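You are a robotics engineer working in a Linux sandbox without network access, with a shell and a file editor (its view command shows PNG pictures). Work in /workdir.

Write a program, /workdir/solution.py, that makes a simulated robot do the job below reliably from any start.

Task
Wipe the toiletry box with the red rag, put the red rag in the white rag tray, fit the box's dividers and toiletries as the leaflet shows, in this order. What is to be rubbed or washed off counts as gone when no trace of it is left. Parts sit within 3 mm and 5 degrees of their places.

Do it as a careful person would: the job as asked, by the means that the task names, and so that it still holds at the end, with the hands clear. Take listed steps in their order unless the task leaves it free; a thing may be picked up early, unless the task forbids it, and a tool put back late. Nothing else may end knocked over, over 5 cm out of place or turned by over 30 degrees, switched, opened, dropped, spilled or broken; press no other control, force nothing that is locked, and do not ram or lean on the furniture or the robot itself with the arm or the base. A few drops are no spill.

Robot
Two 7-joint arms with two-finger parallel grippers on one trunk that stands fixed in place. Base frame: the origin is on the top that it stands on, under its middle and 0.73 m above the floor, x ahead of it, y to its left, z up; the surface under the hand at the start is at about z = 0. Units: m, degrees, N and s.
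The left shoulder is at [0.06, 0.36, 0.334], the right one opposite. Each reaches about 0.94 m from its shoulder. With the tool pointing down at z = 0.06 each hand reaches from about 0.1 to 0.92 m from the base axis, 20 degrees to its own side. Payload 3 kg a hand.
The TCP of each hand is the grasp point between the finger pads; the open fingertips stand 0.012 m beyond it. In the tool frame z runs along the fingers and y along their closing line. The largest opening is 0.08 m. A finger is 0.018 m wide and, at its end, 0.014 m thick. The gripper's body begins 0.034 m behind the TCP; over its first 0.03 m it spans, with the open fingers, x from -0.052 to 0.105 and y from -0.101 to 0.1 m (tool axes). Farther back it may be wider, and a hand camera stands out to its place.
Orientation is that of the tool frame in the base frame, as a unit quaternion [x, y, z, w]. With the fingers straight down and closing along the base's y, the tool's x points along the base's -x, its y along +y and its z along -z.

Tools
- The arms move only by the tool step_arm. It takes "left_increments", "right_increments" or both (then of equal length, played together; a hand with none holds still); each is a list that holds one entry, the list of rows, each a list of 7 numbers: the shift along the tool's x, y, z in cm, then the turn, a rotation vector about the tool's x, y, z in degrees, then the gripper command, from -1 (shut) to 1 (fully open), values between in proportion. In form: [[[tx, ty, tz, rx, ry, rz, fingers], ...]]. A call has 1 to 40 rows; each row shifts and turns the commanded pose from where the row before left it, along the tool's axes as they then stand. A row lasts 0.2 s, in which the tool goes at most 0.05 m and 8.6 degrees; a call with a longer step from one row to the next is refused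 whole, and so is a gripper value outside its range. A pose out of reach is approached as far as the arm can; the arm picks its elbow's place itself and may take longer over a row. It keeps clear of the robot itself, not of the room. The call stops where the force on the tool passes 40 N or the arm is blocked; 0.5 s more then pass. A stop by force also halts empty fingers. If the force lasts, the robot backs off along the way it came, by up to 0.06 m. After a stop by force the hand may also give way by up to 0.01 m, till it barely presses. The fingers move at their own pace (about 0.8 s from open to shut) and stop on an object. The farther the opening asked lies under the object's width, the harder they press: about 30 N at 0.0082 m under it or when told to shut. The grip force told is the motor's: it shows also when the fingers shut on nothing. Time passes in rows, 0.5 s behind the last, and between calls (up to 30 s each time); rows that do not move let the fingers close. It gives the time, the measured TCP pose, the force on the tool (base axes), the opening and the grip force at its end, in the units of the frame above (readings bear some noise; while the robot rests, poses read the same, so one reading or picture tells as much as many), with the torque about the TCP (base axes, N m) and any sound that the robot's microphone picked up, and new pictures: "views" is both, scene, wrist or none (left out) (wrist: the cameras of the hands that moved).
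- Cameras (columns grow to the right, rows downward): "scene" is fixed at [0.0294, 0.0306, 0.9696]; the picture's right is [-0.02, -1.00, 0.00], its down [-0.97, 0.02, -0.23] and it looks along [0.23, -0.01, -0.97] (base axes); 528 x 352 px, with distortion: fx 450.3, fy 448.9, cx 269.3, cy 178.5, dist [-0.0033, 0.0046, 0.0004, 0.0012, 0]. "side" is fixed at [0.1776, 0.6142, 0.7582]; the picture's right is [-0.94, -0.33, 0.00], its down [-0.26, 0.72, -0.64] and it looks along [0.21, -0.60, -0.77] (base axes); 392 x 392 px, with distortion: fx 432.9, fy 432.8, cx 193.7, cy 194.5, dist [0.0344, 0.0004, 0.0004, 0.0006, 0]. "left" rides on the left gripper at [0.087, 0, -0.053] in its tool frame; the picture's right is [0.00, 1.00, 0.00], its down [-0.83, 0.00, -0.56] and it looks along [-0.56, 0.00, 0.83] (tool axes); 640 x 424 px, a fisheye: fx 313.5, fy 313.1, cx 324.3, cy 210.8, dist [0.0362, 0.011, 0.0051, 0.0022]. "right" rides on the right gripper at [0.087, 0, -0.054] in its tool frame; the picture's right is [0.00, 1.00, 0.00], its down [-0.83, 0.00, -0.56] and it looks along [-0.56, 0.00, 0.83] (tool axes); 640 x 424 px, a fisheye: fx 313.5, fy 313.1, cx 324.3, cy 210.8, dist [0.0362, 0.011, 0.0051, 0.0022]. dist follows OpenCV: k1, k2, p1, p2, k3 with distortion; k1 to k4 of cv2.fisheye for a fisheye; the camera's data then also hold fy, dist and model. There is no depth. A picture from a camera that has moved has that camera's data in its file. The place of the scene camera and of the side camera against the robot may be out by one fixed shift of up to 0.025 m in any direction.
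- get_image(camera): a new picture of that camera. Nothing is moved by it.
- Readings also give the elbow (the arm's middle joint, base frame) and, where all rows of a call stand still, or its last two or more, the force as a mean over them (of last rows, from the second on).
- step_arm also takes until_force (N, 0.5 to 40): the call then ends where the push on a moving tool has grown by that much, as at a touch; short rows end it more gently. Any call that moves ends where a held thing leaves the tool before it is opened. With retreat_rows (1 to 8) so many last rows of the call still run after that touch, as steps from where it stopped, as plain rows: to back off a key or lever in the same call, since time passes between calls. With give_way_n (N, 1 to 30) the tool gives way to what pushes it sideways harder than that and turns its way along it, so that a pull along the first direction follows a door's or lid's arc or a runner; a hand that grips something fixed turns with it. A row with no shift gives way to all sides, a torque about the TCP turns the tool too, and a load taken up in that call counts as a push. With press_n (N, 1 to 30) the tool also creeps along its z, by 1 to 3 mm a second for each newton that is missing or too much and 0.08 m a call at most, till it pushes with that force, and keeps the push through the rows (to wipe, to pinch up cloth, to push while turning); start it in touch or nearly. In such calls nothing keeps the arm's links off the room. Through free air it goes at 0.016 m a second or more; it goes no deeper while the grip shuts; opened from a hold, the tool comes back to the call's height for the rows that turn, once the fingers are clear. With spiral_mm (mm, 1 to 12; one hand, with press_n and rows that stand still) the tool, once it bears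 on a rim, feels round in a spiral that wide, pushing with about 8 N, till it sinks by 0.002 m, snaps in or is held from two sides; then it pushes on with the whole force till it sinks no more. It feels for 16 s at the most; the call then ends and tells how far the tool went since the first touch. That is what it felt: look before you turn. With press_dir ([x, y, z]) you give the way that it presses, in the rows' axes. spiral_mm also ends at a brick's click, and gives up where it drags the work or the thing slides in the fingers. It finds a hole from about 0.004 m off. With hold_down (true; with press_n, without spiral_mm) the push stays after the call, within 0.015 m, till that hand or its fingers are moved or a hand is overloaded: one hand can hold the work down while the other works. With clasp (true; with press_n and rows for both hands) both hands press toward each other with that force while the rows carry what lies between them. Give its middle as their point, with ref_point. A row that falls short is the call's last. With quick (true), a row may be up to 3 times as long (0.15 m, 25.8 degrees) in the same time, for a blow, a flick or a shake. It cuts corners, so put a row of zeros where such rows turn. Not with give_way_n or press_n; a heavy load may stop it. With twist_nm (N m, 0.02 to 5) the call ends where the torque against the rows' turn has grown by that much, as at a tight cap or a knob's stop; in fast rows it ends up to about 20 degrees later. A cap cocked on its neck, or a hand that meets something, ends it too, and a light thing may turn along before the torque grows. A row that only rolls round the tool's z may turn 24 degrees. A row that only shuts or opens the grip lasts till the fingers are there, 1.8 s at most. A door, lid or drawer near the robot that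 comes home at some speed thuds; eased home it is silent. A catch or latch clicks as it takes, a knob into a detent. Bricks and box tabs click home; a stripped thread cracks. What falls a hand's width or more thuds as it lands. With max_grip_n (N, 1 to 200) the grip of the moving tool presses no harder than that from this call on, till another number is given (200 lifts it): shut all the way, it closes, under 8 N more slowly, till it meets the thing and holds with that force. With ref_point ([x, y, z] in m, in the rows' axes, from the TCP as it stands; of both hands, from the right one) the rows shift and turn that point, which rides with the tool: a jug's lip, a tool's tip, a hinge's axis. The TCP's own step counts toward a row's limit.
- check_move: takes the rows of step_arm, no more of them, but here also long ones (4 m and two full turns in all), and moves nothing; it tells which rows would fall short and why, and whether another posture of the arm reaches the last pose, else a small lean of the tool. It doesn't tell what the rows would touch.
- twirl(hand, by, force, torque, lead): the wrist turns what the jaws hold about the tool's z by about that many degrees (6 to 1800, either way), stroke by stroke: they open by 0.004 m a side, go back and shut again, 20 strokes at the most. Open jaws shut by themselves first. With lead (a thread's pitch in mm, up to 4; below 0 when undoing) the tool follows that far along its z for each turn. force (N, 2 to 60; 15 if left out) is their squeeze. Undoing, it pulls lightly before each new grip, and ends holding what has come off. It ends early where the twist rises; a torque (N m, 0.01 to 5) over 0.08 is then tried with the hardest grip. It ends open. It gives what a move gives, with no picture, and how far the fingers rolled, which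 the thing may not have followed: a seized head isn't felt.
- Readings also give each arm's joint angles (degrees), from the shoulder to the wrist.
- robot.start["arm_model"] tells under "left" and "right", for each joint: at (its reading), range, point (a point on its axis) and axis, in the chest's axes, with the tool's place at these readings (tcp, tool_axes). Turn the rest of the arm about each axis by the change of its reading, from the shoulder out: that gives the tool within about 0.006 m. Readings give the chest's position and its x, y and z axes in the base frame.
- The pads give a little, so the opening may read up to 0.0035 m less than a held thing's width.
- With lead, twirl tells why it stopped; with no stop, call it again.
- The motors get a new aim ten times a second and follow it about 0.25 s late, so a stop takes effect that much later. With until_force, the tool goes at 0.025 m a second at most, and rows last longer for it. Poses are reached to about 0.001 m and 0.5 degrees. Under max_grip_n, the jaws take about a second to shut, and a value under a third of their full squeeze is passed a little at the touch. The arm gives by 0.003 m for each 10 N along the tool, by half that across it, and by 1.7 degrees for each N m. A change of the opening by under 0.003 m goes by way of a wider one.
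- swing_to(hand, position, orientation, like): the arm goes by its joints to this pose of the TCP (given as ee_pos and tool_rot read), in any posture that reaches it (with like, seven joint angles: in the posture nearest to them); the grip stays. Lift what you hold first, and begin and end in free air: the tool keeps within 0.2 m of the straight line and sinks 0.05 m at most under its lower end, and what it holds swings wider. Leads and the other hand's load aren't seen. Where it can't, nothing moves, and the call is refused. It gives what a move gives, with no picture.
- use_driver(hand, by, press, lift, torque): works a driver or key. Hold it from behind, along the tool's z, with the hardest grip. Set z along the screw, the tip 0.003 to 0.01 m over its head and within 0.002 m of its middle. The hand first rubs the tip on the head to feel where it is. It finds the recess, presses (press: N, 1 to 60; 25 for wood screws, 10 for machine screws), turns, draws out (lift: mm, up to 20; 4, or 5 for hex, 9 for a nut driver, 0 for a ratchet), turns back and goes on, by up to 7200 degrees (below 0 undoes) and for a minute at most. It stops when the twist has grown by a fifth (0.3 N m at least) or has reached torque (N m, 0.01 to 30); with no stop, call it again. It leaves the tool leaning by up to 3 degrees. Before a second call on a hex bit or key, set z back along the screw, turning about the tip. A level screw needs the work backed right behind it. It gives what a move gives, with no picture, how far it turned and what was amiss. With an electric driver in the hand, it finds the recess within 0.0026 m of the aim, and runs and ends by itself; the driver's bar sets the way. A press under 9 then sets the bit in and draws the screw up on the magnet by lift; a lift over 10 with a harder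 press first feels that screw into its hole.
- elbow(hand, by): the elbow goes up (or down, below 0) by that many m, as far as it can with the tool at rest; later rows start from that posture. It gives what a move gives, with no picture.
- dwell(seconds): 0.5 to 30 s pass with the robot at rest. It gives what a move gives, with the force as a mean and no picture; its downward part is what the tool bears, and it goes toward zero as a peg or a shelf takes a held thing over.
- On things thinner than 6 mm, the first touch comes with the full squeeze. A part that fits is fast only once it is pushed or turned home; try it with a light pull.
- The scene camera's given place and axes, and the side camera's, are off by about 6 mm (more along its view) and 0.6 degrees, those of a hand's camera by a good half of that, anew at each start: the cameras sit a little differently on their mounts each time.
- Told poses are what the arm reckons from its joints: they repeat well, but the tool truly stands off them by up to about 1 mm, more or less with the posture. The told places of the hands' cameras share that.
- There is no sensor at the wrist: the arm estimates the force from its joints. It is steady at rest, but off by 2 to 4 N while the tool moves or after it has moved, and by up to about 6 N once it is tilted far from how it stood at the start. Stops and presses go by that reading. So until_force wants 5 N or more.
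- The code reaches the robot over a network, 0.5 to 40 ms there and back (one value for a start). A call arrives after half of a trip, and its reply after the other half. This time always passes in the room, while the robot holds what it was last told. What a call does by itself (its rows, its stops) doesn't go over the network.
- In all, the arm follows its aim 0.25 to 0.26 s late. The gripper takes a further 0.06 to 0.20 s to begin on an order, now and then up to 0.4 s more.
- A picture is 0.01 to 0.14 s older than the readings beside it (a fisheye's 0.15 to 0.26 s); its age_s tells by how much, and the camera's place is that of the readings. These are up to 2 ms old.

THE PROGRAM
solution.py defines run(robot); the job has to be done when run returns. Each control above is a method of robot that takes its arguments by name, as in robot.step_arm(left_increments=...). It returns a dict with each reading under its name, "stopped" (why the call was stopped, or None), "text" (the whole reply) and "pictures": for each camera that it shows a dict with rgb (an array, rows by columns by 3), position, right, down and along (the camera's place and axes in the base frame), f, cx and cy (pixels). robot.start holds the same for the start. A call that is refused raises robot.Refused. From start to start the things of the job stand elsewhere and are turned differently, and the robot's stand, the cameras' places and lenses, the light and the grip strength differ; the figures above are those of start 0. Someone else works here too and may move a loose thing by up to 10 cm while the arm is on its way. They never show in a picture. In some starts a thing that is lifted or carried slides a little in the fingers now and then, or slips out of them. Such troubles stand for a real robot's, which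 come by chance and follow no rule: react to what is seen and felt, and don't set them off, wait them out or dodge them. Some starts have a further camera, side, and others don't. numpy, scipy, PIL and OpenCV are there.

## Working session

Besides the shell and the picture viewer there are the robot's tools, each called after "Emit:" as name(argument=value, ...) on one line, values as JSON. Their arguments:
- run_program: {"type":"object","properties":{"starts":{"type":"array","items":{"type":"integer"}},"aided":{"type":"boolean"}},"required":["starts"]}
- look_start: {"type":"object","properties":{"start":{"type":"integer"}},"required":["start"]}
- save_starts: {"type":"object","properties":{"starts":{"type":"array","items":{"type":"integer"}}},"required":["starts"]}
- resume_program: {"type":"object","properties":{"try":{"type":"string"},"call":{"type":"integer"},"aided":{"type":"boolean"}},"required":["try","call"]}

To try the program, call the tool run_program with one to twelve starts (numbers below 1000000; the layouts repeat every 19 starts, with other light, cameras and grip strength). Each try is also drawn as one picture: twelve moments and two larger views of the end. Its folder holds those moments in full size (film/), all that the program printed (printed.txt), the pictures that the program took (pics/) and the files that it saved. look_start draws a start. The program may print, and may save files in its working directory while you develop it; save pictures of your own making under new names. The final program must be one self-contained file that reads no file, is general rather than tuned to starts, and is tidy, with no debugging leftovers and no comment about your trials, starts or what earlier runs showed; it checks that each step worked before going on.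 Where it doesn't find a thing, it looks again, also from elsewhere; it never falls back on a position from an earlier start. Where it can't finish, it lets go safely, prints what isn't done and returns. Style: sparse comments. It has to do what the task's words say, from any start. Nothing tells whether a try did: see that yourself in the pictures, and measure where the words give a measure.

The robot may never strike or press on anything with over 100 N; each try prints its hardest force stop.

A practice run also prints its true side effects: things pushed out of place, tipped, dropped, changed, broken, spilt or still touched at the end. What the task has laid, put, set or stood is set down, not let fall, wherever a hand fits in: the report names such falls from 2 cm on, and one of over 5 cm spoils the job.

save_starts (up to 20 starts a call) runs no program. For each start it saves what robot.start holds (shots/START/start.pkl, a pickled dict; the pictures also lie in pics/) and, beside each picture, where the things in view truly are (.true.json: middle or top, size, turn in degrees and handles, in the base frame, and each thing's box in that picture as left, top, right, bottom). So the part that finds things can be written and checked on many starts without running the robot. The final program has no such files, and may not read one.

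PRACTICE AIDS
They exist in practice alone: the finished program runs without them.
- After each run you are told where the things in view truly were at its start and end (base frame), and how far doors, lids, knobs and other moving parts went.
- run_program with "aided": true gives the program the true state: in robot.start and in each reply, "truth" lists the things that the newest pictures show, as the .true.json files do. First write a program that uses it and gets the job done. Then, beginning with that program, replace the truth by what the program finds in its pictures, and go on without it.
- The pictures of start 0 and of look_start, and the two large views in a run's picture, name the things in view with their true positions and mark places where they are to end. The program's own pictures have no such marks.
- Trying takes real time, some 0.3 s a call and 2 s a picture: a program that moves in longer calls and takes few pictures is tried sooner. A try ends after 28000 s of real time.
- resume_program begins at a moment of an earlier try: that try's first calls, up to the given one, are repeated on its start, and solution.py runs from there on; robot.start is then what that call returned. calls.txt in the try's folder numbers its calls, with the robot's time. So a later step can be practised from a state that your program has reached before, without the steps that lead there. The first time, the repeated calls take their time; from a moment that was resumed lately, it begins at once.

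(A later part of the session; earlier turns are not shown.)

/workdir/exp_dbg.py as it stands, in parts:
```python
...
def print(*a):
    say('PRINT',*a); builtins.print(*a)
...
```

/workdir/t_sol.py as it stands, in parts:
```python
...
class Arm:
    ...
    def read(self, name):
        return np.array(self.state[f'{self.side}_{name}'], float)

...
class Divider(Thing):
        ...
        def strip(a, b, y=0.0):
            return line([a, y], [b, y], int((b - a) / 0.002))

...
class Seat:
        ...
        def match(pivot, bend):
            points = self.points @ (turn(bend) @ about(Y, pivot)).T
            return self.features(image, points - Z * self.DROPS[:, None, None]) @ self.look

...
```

```bash
cd /workdir && cat src/k_move.py
```

```text
def pose_for(arm, position, rotation):
    """The pose that brings the arm's load to that place."""
    return arm.unwound(moved(arm.pose, arm.load.place, (position, rotation)))


def own_pose(arm):
    """The hand's pose in the frame of its load."""
    return moved(arm.pose, arm.load.place, OWN_FRAME)


def holds_well(arm, grip):
    return -0.0045 < arm.width - grip.width < 0.002


Hold = namedtuple('Hold', 'arm grip pose')


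class Mover:
    """Picks parts up and sets them down."""
    SPARE, ASTRIDE = 0.018, 0.014

    def __init__(self, watch):
        self.watch, self.scene = watch, watch.scene
        self.hold = self.seat = None

    def rate(self, arm, part, grips, place, spare, skip, least=0.003):
        """The poses of the grips at a place, in all their turns, and the rating of each."""
        poses = arm.unwound(moved(part.turned(np.array([g.pose for g in grips])), OWN_FRAME, place))
        ratings = np.full(poses.shape[:2], -1000.0)
        widths = np.array([g.width for g in grips])
        for width in set(widths):
            chosen = (widths == width)[:, None] & (axes(poses)[..., 2, 2] < -0.28)
            openings = [width + spare] if part.upright else [width + spare, width]
            if chosen.any():
                ratings[chosen] = np.min([self.watch.rating(arm, poses[chosen], opening, [part, *skip], least=least)
                                          for opening in openings], 0)
        return poses, ratings

    def plan(self, part, position, yaw, skip=()):
        """The best hold for taking the part to that place, if there is any."""
        best, choice = -500, None
        for arm in self.watch.arms:
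            takes, take = self.rate(arm, part, part.grips, part.place, self.SPARE, skip)
            leave = self.rate(arm, part, part.grips, (position + Z * part.drop, turn(yaw)), 0.012, skip, 0.001)[1]
            total = take + (leave.max(1) + [g.merit for g in part.grips])[:, None] + 2 * (arm is self.watch.active)
            i, j = np.unravel_index(total.argmax(), total.shape)
            if total[i, j] > best:
                best, choice = total[i, j], Hold(arm, part.grips[i], takes[i, j])
        return choice

    def blockers(self, feasible, thing):
        scene = self.scene
        loose = [t for t in (scene.toiletries if thing.upright else scene.parts[::-1])
                 if t not in scene.fitted and t is not thing and t.upright
                 and (thing.upright or np.linalg.norm(t.position - thing.position) < 0.25)]
        counts = (1, 2, 3) if feasible(loose) else ()
        return next((skip for n in counts for skip in combinations(loose, n) if feasible(skip)), ())

    def make_room(self, feasible, thing):
        """Sets aside what is in the way, or else moves the thing itself. Tells whether anything was done."""
        scene = self.scene
        if any(map(self.set_aside, self.blockers(feasible, thing))):
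            return True
        if thing is scene.box or thing.in_holder or scene.in_box(thing.world(thing.middle)):
            return False
        if thing.upright and thing in scene.toiletries:
            return self.set_aside(thing)
        plan = partial(self.plan_nudge, thing, feasible)
        nudge = plan(())
        return self.nudge(thing, *nudge) if nudge else any(map(self.set_aside, self.blockers(plan, thing)))

    def clear_way(self, feasible, thing):
        """Gets a plan for work at the thing, if need be after a closer look or after making room."""
        result, upright = feasible(()), thing.upright
        if not result:
            self.watch.look_around(thing)
        for _ in range(5):
            result = result or feasible(())
            if result:
                return result
            if not self.make_room(feasible, thing) or thing.upright != upright:
                break
        raise Trouble(f'no room for the hand at the {thing.name}')

    def ways_out(self, part, skip):
        """The shifts that a part has room for, the shortest first."""
        points = part.world(part.surface)
        least = min(self.scene.gap(points, [part], table=False).min(), 0.005) - 0.003
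        for length, way in product((0.04, 0.08, 0.13, 0.19), ring(1, 12) @ turn(part.bearing).T):
            swept = points + np.arange(0, length + 0.02, 0.01)[:, None, None] * way
            if self.scene.gap(swept, [part, *skip], table=False).min() > least:
                yield length * way

    def touches(self, part, way):
        """Groups of spots for the fingertips, and whether they are behind an end of the part or on top of it."""
        points, level = part.world(part.surface), turn(part.bearing)
        sense = way @ level @ X
        if isinstance(part, Divider) and not part.upright and part.top > 0.012 and abs(sense) > 0.99:
            end = part.world(line(0 * Z, Z * part.height, 4) - X * sense * part.reach) - 0.018 * way - Z * 0.005
            yield np.vstack([np.maximum(end + level @ Y * y, [-1, -1, 0.002]) for y in (-0.009, 0, 0.009)]), True
        # Pressing on a part that lies on the holder would take the holder along.
        if not self.scene.on_holder(part):
            spots = part.world(part.spine)
            spots[:, 2] = [points[np.linalg.norm((points - spot)[:, :2], axis=1) < 0.018, 2].max() for spot in spots]
            yield spots, False

    def best_nudge(self, part, spots, behind, travel, skip):
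        leans = (0, 0), (14, 0), (-14, 0), (28, 0), (-28, 0), (0, 12), (0, -12)
        poses = [pose_at(spot, part.bearing + twist, *lean)
                 for spot, twist, lean in product(spots, range(0, 360, 90 if part.is_round or behind else 30), leans)]
        poses = np.array([shifted(pose, Z * tip_depth(pose)) for pose in poses])
        # A round part rolls away unless it lies between the fingertips or is drawn lengthwise.
        along = turn(part.bearing) @ X
        if part.is_round and abs(unit(travel) @ along) < 0.99:
            poses = poses[(abs(axes(poses)[:, :, 1] @ along) < 0.5) & (poses[:, 5] == 0)]
        costs = 0.1 * abs(poses[:, 4:]).sum(1) + 100 * np.linalg.norm(poses[:, :3] - spots.mean(0), axis=1)
        best, nudge = -500, None
        for arm in self.watch.arms:
            starts, ratings = arm.unwound(poses), np.full(len(poses), 100.0)
            for share in np.linspace(0, 1, 6):
                if (free := ratings > 0).any():
                    ratings[free] = np.minimum(ratings[free], self.watch.rating(
                        arm, shifted(starts[free], share * travel), self.ASTRIDE * part.is_round,
                        skip if behind and not share else [part, *skip], least=0.002 if behind else 0.005))
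            if (ratings - costs).max() > best:
                best, nudge = (ratings - costs).max(), (arm, starts[(ratings - costs).argmax()], travel, behind)
        return nudge

    def plan_nudge(self, part, feasible, skip):
        """A way to slide the part with the fingertips to where the work is feasible."""
        for shift in self.ways_out(part, skip):
            nudges = (self.best_nudge(part, spots, behind, shift + 0.007 * behind * unit(shift), skip)
                      for spots, behind in self.touches(part, unit(shift)))
            if nudge := next(filter(None, nudges), None):
                before, part.position = part.place, part.position + shift
                if nudge[-1] and not self.scene.on_holder(part):
                    part.lie_flat()
                helps, (part.position, part.rotation) = feasible(skip), before
                if helps:
                    return nudge

    def nudge(self, part, arm, pose, travel, behind):
        watch, arm.opening = self.watch, self.ASTRIDE * part.is_round
        if watch.reaches(arm, pose, 0.06):
            arm.refused.append(pose)
            part.put(part.world(part.middle) * [1, 1, 0] + travel)
            watch.dropped = part
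            if watch.lower(arm, shifted(pose, Z * 0.006), 8) < 0.003:
                touched = watch.run(arm, shifted(pose, -Z * 0.009 * (not behind)), step=0.002, until_force=5)
                if behind or touched:
                    press = {} if behind else {'press_n': 5, 'press_dir': arm.downward}
                    watch.run(arm, shifted(arm.pose, travel), step=0.004, until_force=14, **press)
            watch.back_off()
            watch.find_dropped()
        return True

    def free_spots(self, thing):
        scene = self.scene
        spots = Grid([0.16, -0.3], [0.48, 0.4], 0.02).points.reshape(-1, 3)
        room = np.minimum(scene.gap(spots + Z * 0.03, [thing]), distance(spots, scene.rag.prisms()))
        slack = distance(spots, [prism(scene.box.position, scene.box.yaw, Box.L + 0.04, Box.W + 0.01, 1)], 1) - 0.06
        for other in scene.solids(thing, scene.box, scene.tray, *scene.fitted):
            apart = 0.15 if isinstance(other, Divider) or not other.upright else 0.1
            slack = np.minimum(slack, np.linalg.norm(spots - other.world(other.middle) * [1, 1, 0], axis=1) - apart)
        for arm in self.watch.arms:
            slack = np.minimum(slack, np.linalg.norm(spots[:, :2] - arm.shoulder[:2], axis=1) - 0.3)
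        away = np.linalg.norm(spots - thing.position, axis=1)
        usable = (room > thing.width / 2 + 0.014) & (slack > -0.04) & (away > 0.04)
        return spots[usable][np.argsort((away - 10 * np.minimum(slack, 0.01))[usable])]

    def set_aside(self, thing):
        for spot in self.free_spots(thing)[:40:4]:
            if self.plan(thing, spot, thing.yaw):
                arm = self.pick(thing, lambda skip: self.plan(thing, spot, thing.yaw, skip))
                if isinstance(thing, Divider):
                    self.put_away(arm)
                else:
                    self.set_down(arm, pose_for(arm, *self.carry(arm, spot, thing.yaw, 0.04)))
                return True
        return False

    def pick(self, part, plan):
        """Takes up a part with a hold that the plan gives, after a last look from close by."""
        self.watch.untwist()
        seen_by, upright = None, part.upright
        for _ in range(10):
            if part.upright != upright:
                raise Trouble(f'the {part.name} is not as it was')
            hold, before = self.clear_way(plan, part), part.place
            if seen_by is not hold.arm:
                self.watch.find(hold.arm, part, hold.pose[3])
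                seen_by = hold.arm
            elif self.hover(part, hold):
                if not upright or self.scene.confirm(part, [self.watch.snap(hold.arm)]):
                    self.grasp(part, hold._replace(pose=hold.arm.unwound(moved(hold.pose, before, part.place))))
                    self.watch.run(hold.arm, shifted(hold.arm.pose, Z * 0.025), step=0.008)
                    return hold.arm
                seen_by = None
        raise Trouble(f'the hand does not get to the {part.name}')

    def hover(self, part, hold):
        hold.arm.opening = hold.grip.width + self.SPARE
        return self.watch.reaches(hold.arm, hold.pose, max(part.top - hold.pose[2], 0) + 0.03)

    def grasp(self, part, hold):
        watch, (arm, grip, pose) = self.watch, hold
        watch.run(arm, shifted(pose, Z * 0.03), step=0.02)
        if not part.upright:
            arm.refused.append(pose)
        if not watch.run(arm, pose, until_force=12):
            arm.settle(pose, 0.0006 if part.upright else 0.002)
        elif arm.position[2] > pose[2] + 0.003:
            raise Trouble(f'the hand met something at the {part.name}')
        arm.set_fingers(0)
        if not holds_well(arm, grip):
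            raise Trouble(f'the fingers did not get the {part.name}')
        across = arm.rotation[:, 1]
        touched = part.world([0, 0, part.middle[2] if grip.width == part.height else part.local(arm.position)[2]])
        if grip.width == part.width and part.upright and not part.is_round:
            part.put(part.position, part.yaw + wrap(heading(across) - 90 - part.yaw, part.symmetry))
        part.position = part.position - across * (across @ (touched - arm.position))
        arm.load, self.hold, part.in_holder, part.foot = part, hold, False, 0.0
        self.scene.fitted.pop(part, None)
        if isinstance(part, Divider) and part.upright:
            shot = watch.snap(arm)
            centre_camera(part, shot)
            self.seat = Seat(part, shot)

    def carry(self, arm, position, yaw, above):
        """Brings the load above its place, and gives the way that it is to be turned there."""
        part = arm.load
        rotations = [turn(yaw + k) for k in range(0, 360, part.symmetry)]
        poses = np.array([pose_for(arm, position + Z * part.drop, rotation) for rotation in rotations])
        ratings = self.watch.rating(arm, poses, arm.width + 0.014, [part], least=-0.002)
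        ratings -= 0.02 * abs(poses[:, 3] - arm.angles[0])
        for k in np.argsort(-ratings)[:6]:
            if ratings[k] > -500 and self.watch.reaches(arm, poses[k], above):
                return position, rotations[k]
        self.put_away(arm)
        raise Trouble(f'no way to carry the {part.name} with this hold')

    def set_down(self, arm, pose, doubt=0.0):
        """Lowers a toiletry until it stands, and lets it go."""
        watch, part = self.watch, arm.load
        level = (part.position + pose[:3] - arm.position)[2]
        if arm.position[2] > pose[2] + 0.008 and watch.lower(arm, shifted(pose, Z * 0.005), 8) > 0.03:
            raise Trouble(f'the {part.name} met something on its way down')
        if arm.position[2] < pose[2] + 0.0065:
            arm.settle(shifted(pose, Z * 0.004), 0.0005)
            watch.run(arm, shifted(pose, -Z * (0.003 + doubt)), step=0.002, until_force=6)
        part.put([*(part.position + pose[:3] - arm.position)[:2], level], part.yaw)
        self.let_go(arm)

    def let_go(self, arm):
        part, arm.load = arm.load, None
        arm.set_fingers(arm.width + 0.014)
        self.watch.run(arm, at_height(arm.pose, part.top + 0.03), step=0.02)

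    def room_on_table(self, arm, attitude, *later):
        """Poses that rest the load on the table in that attitude and leave room for later grips, the best first."""
        scene, part = self.scene, arm.load
        spots = Grid([0.14, -0.4], [0.55, 0.45], 0.02).points.reshape(-1, 3)
        fallen = [p for other in scene.solids(part) if not other.upright for p in other.prisms()]
        from_other = np.linalg.norm((spots - self.watch.other(arm).shoulder)[:, :2], axis=1)
        spots = spots[(distance(spots, fallen, 0.2) > 0.13) & (from_other > 0.3)]
        body = part.surface @ attitude.T
        low, high = body.min(0), body.max(0)
        outline = shell([low[0] - 0.012, low[1], 0.005], [high[0] + 0.012, high[1], 0.005], 0.02)
        hands, poses, merits = np.array([own_pose(arm), *later]), [], []
        for rotation in turn(np.arange(0, 360, 15)):
            points = spots[:, None] + outline @ rotation.T
            room = np.minimum(scene.gap(points, [part], table=False), distance(points, scene.rag.prisms())).min(1)
            placed = moved(hands, OWN_FRAME, (-Z * low[2], rotation @ attitude))
            poses += [shifted(placed, spot) for spot in spots[room > 0.015]]
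            merits += list((300 * room - 25 * np.linalg.norm(spots - part.position, axis=1))[room > 0.015])
        if not poses:
            return []
        poses = arm.unwound(poses)
        ratings = merits + np.min([self.watch.rating(arm, p, part.width + 0.02, [part], least=0.004)
                                   for p in poses.swapaxes(0, 1)], 0)
        return poses[[k for k in np.argsort(-ratings)[:60:6] if ratings[k] > -500], 0]

    def over_table(self, arm, attitude=np.eye(3), *later):
        self.watch.back_off()
        for pose in self.room_on_table(arm, attitude, *later):
            if self.watch.reaches(arm, pose, 0.08):
                return pose
        raise Trouble(f'no room to put the {arm.load.name} down')

    def lay_down(self, arm, attitude, *later):
        part, pose = arm.load, self.over_table(arm, attitude, *later)
        self.watch.lower(arm, shifted(pose, Z * 0.006), 8)
        self.watch.run(arm, shifted(pose, -Z * 0.005), step=0.002, until_force=6)
        part.position = part.position - Z * part.world(part.surface)[:, 2].min()
        self.let_go(arm)

    def put_away(self, arm):
        """Stands the load on the table. A divider that hangs askew is levelled there in a loose grip."""
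        watch, part, pose = self.watch, arm.load, self.over_table(arm)
        if not isinstance(part, Divider):
            return self.set_down(arm, pose, 0.004)
        spot = (part.position + pose[:3] - arm.position) * [1, 1, 0]
        watch.lower(arm, shifted(pose, Z * 0.004), 6)
        arm.move(at_height(pose, 0.022), step=0.003, until_force=14, max_grip_n=6)
        arm.rest(1, max_grip_n=200)
        part.put(spot, part.yaw)
        self.let_go(arm)
```

```bash
cd /workdir && cat src/l_fit.py src/m_rescue.py src/n_run.py
```

```text
class Fitting:
    # From the leaflet: each part's place and turn in the box's frame.
    SLOTS = [([Box.SLOT_X, 0, Box.FLOOR], 90), ([-Box.SLOT_X, 0, Box.FLOOR], 90), ([0, 0, Box.FLOOR], 0)]
    CELLS = [([0, -0.033, Box.FLOOR], 0), ([0.0702, 0.033, Box.FLOOR], 0), ([-0.0702, 0.033, Box.FLOOR], 0)]

    def __init__(self, watch, mover):
        self.watch, self.mover, self.scene = watch, mover, watch.scene
        self.places = dict(zip(self.scene.parts, self.SLOTS + self.CELLS))

    def target(self, part):
        position, yaw = self.places[part]
        return self.scene.box.world(position), self.scene.box.yaw + yaw

    def place(self, part):
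        """The part's place, turned the way nearest to how the part stands."""
        box, (position, yaw) = self.scene.box, self.places[part]
        now = part.yaw - box.yaw
        return box.world(position), box.rotation @ turn(now + wrap(yaw - now, part.symmetry) * (not part.is_round))

    def sight(self, arm, error):
        """Measures the box from close by, and checks that a held divider has kept its seat."""
        part, shot = arm.load, self.watch.snap(arm)
        if isinstance(part, Divider) and not self.mover.seat.update(shot):
            part.slides += 1
            self.mover.put_away(arm)
            raise Trouble(f'the {part.name} slid in the fingers')
        return self.scene.confirm(self.scene.box, [shot], 0.5, error)

    def bring(self, arm):
        """Takes the load to just above its place."""
        watch, part, box = self.watch, arm.load, self.scene.box
        for tries in range(4):
            self.mover.carry(arm, *self.target(part), 0.15 - part.drop)
            if self.sight(arm, 0.006):
                aside = -0.003 * box.rotation[:, 1] * isinstance(part, Divider)
                if watch.lower(arm, shifted(pose_for(arm, *self.place(part)), Z * 0.085 + aside)) > 0.004:
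                    self.mover.put_away(arm)
                    raise Trouble(f'the {part.name} does not get down to the box')
                # From this close the load may hide too much of the box.
                if self.sight(arm, 0.0015) or tries >= 2:
                    return
            watch.find(arm, box)
        raise Trouble('the box is not where it was')

    def feel_in(self, arm, sweep):
        """Sweeps the lower end of the tilted divider into its slot, and then the other end.

        The sweeps go by position: a steady push on one end would turn the divider in the fingers.
        """
        watch, part = self.watch, arm.load
        position, rotation = self.place(part)
        # At the tall wall there is no room for a lower end, which leans outward.
        upper_end = self.scene.box.rotation[:, 1] if part.is_short else arm.position - part.position
        sign = -np.sign(rotation[:, 0] @ upper_end) or 1

        def pose(*millimetres):
            along, first_up, second_up, first_aside, second_aside = np.array([*millimetres, 0, 0][:5]) / 1000
            slope = sign * np.array([first_aside - second_aside, second_up - first_up]) / (2 * part.reach)
            shift = [sign * along, (first_aside + second_aside) / 2, Box.RIM - Box.FLOOR + (first_up + second_up) / 2]
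            return pose_for(arm, position + rotation @ shift, rotation @ Rotation.from_euler('zy', slope).as_matrix())

        def search(start, end, shares):
            wave = sweep * np.sin(np.arange(1, 37) * np.pi / 6) * np.minimum(1, np.arange(35, -1, -1) / 8)
            watch.run(arm, *[pose(*p, *np.multiply(shares, w)) for p, w in zip(np.linspace(start, end, 36), wave)])

        watch.run(arm, pose(2 * part.is_short, 6, 14), step=0.01)
        watch.run(arm, pose(-1.5, 3, 11), step=0.002)
        search([-1.5, 2, 10], [-1.5, -4.5, 4], [1, 0])
        along = -1 if part.is_short else 1.2
        if not part.is_short:
            search([-1.5, -4.5, 4], [along, -5.5, 3], [0.7, 0])
        search([along, -5.5, 2], [1.5 * along, -7, -5], [0, 1])
        watch.run(arm, pose(along, -11, -11), step=0.002, until_force=10)
        self.sight(arm, 0.0015)
        return pose(along, *[1000 * (part.drop - part.height)] * 2)

    def slide_down(self, arm, goal):
        """Slides the divider down its slots, and rocks it where it sticks."""
        for _ in range(3):
            if self.watch.lower(arm, goal, 12) < 0.008:
                return True
            self.sight(arm, 0.0015)
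            k = np.arange(1, 25)[:, None]
            waves = np.sin(k * [0.55, 1.15, 0, 0, 0.8, 0]) * np.minimum(1, (24 - k) / 4)
            self.watch.run(arm, *at_height(goal + waves * [0.0012, 0.0012, 0, 0, 1.2, 0], arm.position[2]),
                           press_n=7, press_dir=arm.downward)
        return False

    def push_home(self, arm, part):
        """Presses on the divider with the shut fingers, and tells how far it then stands above the rim."""
        flush = pose_at(self.target(part)[0] + Z * (part.height + tip_depth(arm.pose)), *arm.angles)
        arm.set_fingers(0)
        self.watch.run(arm, shifted(flush, Z * (0.012 + part.drop)), step=0.01)
        for force in (10, 20):
            self.watch.run(arm, shifted(flush, -Z * 0.008), step=0.002, until_force=force)
            proud = arm.position[2] - flush[2]
            if proud < 0.0015:
                break
        self.watch.run(arm, shifted(flush, Z * 0.035), step=0.02)
        return proud

    def insert(self, arm):
        part = arm.load
        self.bring(arm)
        part.tries += 1
        if not self.slide_down(arm, self.feel_in(arm, min(1.5 + part.tries, 4.5))):
            self.mover.put_away(arm)
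            raise Trouble(f'the {part.name} did not go into its slots')
        part.put(self.target(part)[0] + Z * part.drop, part.yaw)
        self.mover.let_go(arm)
        proud = self.push_home(arm, part)
        position, part.rotation = self.place(part)
        part.position = position + Z * max(proud, 0)
        if proud < -0.003:
            self.watch.dropped = part
        if not -0.003 <= proud < 0.002:
            raise Trouble(f'the {part.name} is not home')
        self.note_fitted(part)

    def note_fitted(self, part):
        box = self.scene.box
        self.scene.fitted[part] = box.local(part.position), box.rotation.T @ part.rotation

    def error(self, part):
        """How far a part is off its place, as a share of what is allowed."""
        position, rotation = self.place(part)
        turned = abs(wrap(part.yaw - heading(rotation[:, 0])))
        return max(np.linalg.norm((part.position - position)[:2]) / 0.003, turned / 5)

    def inspect(self, arm, part):
        """Measures a toiletry against the box, both in the same picture."""
        scene, yaw = self.scene, arm.angles[0]
        for turned in (0, 90, -90):
            shot = self.watch.view(arm, part.position, yaw + turned)
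            if not scene.locate(scene.box, [shot], 0.15):
                self.watch.search(scene.box)
            elif scene.locate(part, [shot], 0.03):
                break
        else:
            self.watch.find(arm, part)
        if self.error(part) > 5 or not part.upright:
            scene.fitted.pop(part, None)
            raise Trouble(f'the {part.name} does not stand in its cell')
        self.note_fitted(part)

    def adjust(self, part, hold=None):
        """Shifts a toiletry by what it is off, where possible with the very hold that set it down."""
        watch, mover = self.watch, self.mover
        for tries in range(6):
            self.inspect(hold.arm if hold else watch.active or watch.left, part)
            if self.error(part) < 0.5 + 0.07 * tries:
                return
            if not hold or np.linalg.norm((hold.pose[:3] - part.position)[:2]) > 0.01:
                hold = mover.clear_way(lambda skip: mover.plan(part, *self.target(part), skip), part)
            position, rotation = self.place(part)
            goal = hold.arm.unwound(moved(hold.pose, part.place, (np.r_[position[:2], part.position[2]], rotation)))
            if not (mover.hover(part, hold) and self.scene.confirm(part, [watch.snap(hold.arm)])):
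                hold = None
                continue
            mover.grasp(part, hold)
            watch.run(hold.arm, shifted(hold.pose, Z * 0.004), shifted(goal, Z * 0.004), step=0.002)
            mover.set_down(hold.arm, goal)
            self.note_fitted(part)
            hold = hold._replace(pose=goal)
        raise Trouble(f'the {part.name} is not quite in its place')

    def fit(self, part):
        if part in self.scene.fitted:
            return self.adjust(part)
        arm = self.watch.holder()
        if arm and arm.load is not part:
            self.mover.put_away(arm)
        arm = self.watch.holder() or self.mover.pick(part, lambda skip: self.mover.plan(part, *self.target(part), skip))
        if isinstance(part, Divider):
            return self.insert(arm)
        self.bring(arm)
        pose = pose_for(arm, *self.place(part))
        self.mover.set_down(arm, pose)
        self.note_fitted(part)
        self.adjust(part, self.mover.hold._replace(pose=pose))


def can_rest(part, pose, up):
    """Whether a part that is held like this can be put on the table with that side of it up."""
    body, fingers = ((carried(pose, p) @ up).min() - (part.surface @ up).min() for p in (HAND_BODY, finger_points(0)))
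    return axes(pose)[:, 2] @ up < -0.6 and body > 0.005 and fingers > -0.0005


def held_side(pose):
    return unit(axes(pose)[:, 2] * [-1, -1, 0])


def can_lay_out(part, pose):
    return not isinstance(part, Divider) and can_rest(part, pose, held_side(pose))


def regrips(part, pose):
    """How often a part that is held like this must be gripped anew before it can be stood on the table."""
    return 0 if can_rest(part, pose, Z) else 1 if axes(pose)[2, 2] < 0.5 else 2


def partners(part, pose, width):
    """The grips by which the other hand can take over with gain, the best first."""
    for grip in sorted([*part.grips, *part.odd_grips], key=lambda g: 100 * regrips(part, g.pose) - g.merit):
        if regrips(part, grip.pose) >= regrips(part, pose):
            break
        for other in part.turned(grip.pose[None])[0]:
            wide, other_wide = width + 0.02, grip.width + 0.02
            if (abs(axes(pose)[:, 2] @ axes(other)[:, 2] + 0.1) < 0.55
                    and hand_gap(pose, wide, other, other_wide) > 0.018
                    and hand_gap(other, other_wide, pose, wide) > 0.018):
                yield grip._replace(pose=other)


@lru_cache(maxsize=None)
def leads_upright(part, width, *pose):
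    return not regrips(part, np.array(pose)) or any(partners(part, np.array(pose), width))


class Rescue:
    """Stands up fallen parts. Where one hold will not do, the part changes hands or is laid out anew."""

    def __init__(self, watch, mover):
        self.watch, self.mover, self.scene = watch, mover, watch.scene

    def plan(self, part, skip):
        grips, choices = part.fallen_grips(), []
        merits = np.array([g.merit - 14 * regrips(part, g.pose) for g in grips])
        for arm in self.watch.arms:
            poses, ratings = self.mover.rate(arm, part, grips, part.place, Mover.SPARE, skip, 0.001)
            ratings += merits[:, None] - 12 * abs(axes(poses)[..., 2, 1]) * part.is_round
            choices += [(row.max(), Hold(arm, grip, turns[row.argmax()]))
                        for grip, turns, row in zip(grips, poses, ratings) if row.max() > -500]
        holds = [hold for _, hold in sorted(choices, key=lambda choice: -choice[0])]
        return (next((hold for hold in holds if leads_upright(part, hold.grip.width, *hold.grip.pose)), None)
                or next((hold for hold in holds if can_lay_out(part, hold.grip.pose)), None))

    def meetings(self, giver, grip):
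        """Poses of the giver from which the other hand can take that grip, each hand leaning to its own side."""
        part, taker = giver.load, self.watch.other(giver)
        both = np.array([giver.pose, moved(grip.pose, OWN_FRAME, part.place)])
        backs = -axes(both)[:, :, 2]
        up, side = unit(backs[0] + backs[1]), unit(backs[0] - backs[1]) * giver.sign
        before = both[:, :3].mean(0), np.stack([np.cross(side, up), side, up], 1)
        pairs = np.array([moved(both, before, (np.array(point), turn(yaw) @ about(Y, lean)))
                          for point in product((0.32, 0.39, 0.46), (-0.04, 0.04, 0.12), (0.26, 0.31))
                          for yaw in (0, -25, 25) for lean in (0, -20, 20)])
        ratings = 0
        for arm, poses, width in ((giver, pairs[:, 0], giver.width), (taker, pairs[:, 1], grip.width)):
            ratings += np.minimum(*(self.watch.rating(arm, arm.unwound(p), width, [part], 0, 0.03)
                                    for p in (poses, backed(poses, 0.1))))
        return [pairs[k, 0] for k in np.argsort(-ratings)[:12:4] if ratings[k] > 0]

    def take_over(self, giver, grip):
        watch, part, taker = self.watch, giver.load, self.watch.other(giver)
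        pose = taker.unwound(moved(grip.pose, OWN_FRAME, part.place))
        taker.opening, watch.active = grip.width + 0.02, taker
        if not watch.reaches(taker, backed(pose, 0.1)):
            watch.active = giver
            return False
        if taker.can_follow([pose]) and not watch.run(taker, backed(pose, 0.03), pose, until_force=12):
            taker.settle(pose, 0.001)
            taker.set_fingers(0)
            if holds_well(taker, grip):
                giver.load, taker.load = None, part
        empty = giver if taker.load else taker
        empty.set_fingers(max(empty.width + 0.02 * (empty.opening < 0.001), empty.opening))
        watch.active = empty
        watch.run(empty, backed(empty.pose, 0.1), step=0.012)
        watch.park(empty)
        watch.active = watch.other(empty)
        return empty is giver

    def hand_over(self, giver):
        for grip in islice(partners(giver.load, own_pose(giver), giver.width), 0, 12, 2):
            for pose in self.meetings(giver, grip):
                if self.watch.reaches(giver, pose) and self.take_over(giver, grip):
                    return True
        return False

    def lay_out(self, arm):
        """Lays a toiletry on its side where a hand that leans toward its top can take it."""
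        part, up = arm.load, held_side(own_pose(arm))
        leaning = pose_at(Z * part.holds[0][1], heading(-up), -48)
        self.mover.lay_down(arm, np.array([Z, np.cross(up, Z), up]), leaning)

    def stand_up(self, part):
        for _ in range(6):
            if part.upright and not self.watch.holder():
                return
            arm = self.watch.holder() or self.mover.pick(part, partial(self.plan, part))
            if not regrips(part, own_pose(arm)):
                return self.mover.put_away(arm)
            if self.hand_over(arm):
                continue
            if not can_lay_out(part, own_pose(arm)):
                raise Trouble(f'the other hand cannot take over the {part.name}')
            self.lay_out(arm)
        raise Trouble(f'the {part.name} is not upright')

    def tidy(self):
        self.watch.find_dropped()
        for part in sorted(self.scene.parts, key=lambda p: not any(arm.load is p for arm in self.watch.arms)):
            if part.position is not None and not part.upright:
                self.stand_up(part)


class Job:
    def __init__(self, robot):
        self.watch = Watch(robot)
        self.scene, self.mover = self.watch.scene, Mover(self.watch)
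        self.wiping, self.fitting = Wiping(self.watch, self.mover), Fitting(self.watch, self.mover)
        self.rescue = Rescue(self.watch, self.mover)
        self.steps = [('look the table over', self.watch.get_ready), ('wipe the box', self.wiping.wipe),
                      ('put the rag in its tray', self.wiping.stow),
                      *((f'fit the {part.name}', partial(self.fitting.fit, part)) for part in self.scene.parts),
                      *((f'check the {part.name}', partial(self.fitting.fit, part))
                        for part in self.scene.toiletries[:-1])]

    def attempt(self, step):
        for tries in range(9):
            for arm in self.watch.arms if tries % 3 == 0 else []:
                arm.refused.clear()
            try:
                self.rescue.tidy()
                return step()
            except Trouble as trouble:
                print(f'Trying again: {trouble}')
                self.watch.back_off()
        raise Failure('too many tries')

    def do(self):
        while self.steps:
            self.attempt(self.steps[0][1])
            del self.steps[0]

    def empty(self, arm):
        """Puts down whatever the hand still holds."""
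        watch, load = self.watch, arm.load
        with suppress(Trouble, Failure):
            if load is self.scene.rag:
                self.wiping.stow()
            elif regrips(load, own_pose(arm)):
                self.mover.lay_down(arm, load.rotation)
            else:
                self.mover.put_away(arm)
        if arm.load:
            watch.lower(arm, at_height(arm.pose, 0.015), 6)
            arm.load = None
            arm.set_fingers(arm.width + 0.014)

    def withdraw(self):
        watch = self.watch
        if watch.holder():
            with suppress(Trouble):
                self.empty(watch.holder())
        watch.back_off()
        if watch.active:
            with suppress(Trouble):
                watch.park(watch.active)


def run(robot):
    job = Job(robot)
    try:
        job.do()
    except (Failure, robot.Refused) as reason:
        print(f'Stopped: {reason}. Not done:', '; '.join(name for name, _ in job.steps))
    with suppress(robot.Refused):
        job.withdraw()
```

```bash
cd /workdir && cat src/*.py > t_sol.py && python - <<'EOF'
import ast,re,collections
s=open('t_sol.py').read(); t=ast.parse(s)
names=collections.Counter(re.findall(r'[A-Za-z_]\w*',s))
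for n in ast.walk(t):
    if isinstance(n,(ast.FunctionDef,ast.ClassDef)) and names[n.name]<2: print('def',n.name)
    if isinstance(n,ast.Name) and isinstance(n.ctx,ast.Store) and names[n.id]<2: print('var',n.id,n.lineno)
    if isinstance(n,ast.Attribute) and isinstance(n.ctx,ast.Store) and names[n.attr]<2: print('attr',n.attr,n.lineno)
    if isinstance(n,ast.alias) and names[n.asname or n.name]<2: print('imp',n.name)
    if isinstance(n,ast.FunctionDef):
        used={x.id for x in ast.walk(n) if isinstance(x,ast.Name) and isinstance(x.ctx,ast.Load)}
        for a in n.args.args:
            if a.arg not in used and a.arg!='self': print('arg',n.name,a.arg,n.lineno)
        for x in ast.walk(n):
            if isinstance(x,ast.Name) and isinstance(x.ctx,ast.Store) and x.id not in used and x.id!='_': print('local',n.name,x.id,x.lineno)
print(max(len(l) for l in s.split('\n')))
L=s.split('\n')
for i,l in enumerate(L):
    if re.match(r'(def|class|@)',l) and i>2 and not L[i-1].startswith('@') and not (L[i-1]=='' and L[i-2]=='' and L[i-3]!=''): print('blank lines',i+1,l)
EOF
cat src/*.py exp_dbg.py > solution.py; cp -r src src_036
```

```text
arg marks eye 625
arg edges fine 807
arg edges fine 837
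arg edges fine 869
arg edges eye 902
arg edges fine 902
120
blank lines 317 def ramp(value, low, high):
blank lines 1633 class Watch(Hands):
```

```bash
cd /workdir && python - <<'EOF'
import glob
for i,f in enumerate(sorted(glob.glob('src/*.py'))):
    s=open(f).read().strip('\n')
    open(f,'w').write(('\n\n' if i else '')+s+'\n')
EOF
cat src/*.py > t_sol.py && python -c "import t_sol" && cat src/*.py exp_dbg.py > solution.py; rm -rf src_036; cp -r src src_036; df -h /workdir | tail -1
```

```text
/dev/vda        252G   12G   70G  15% /
```

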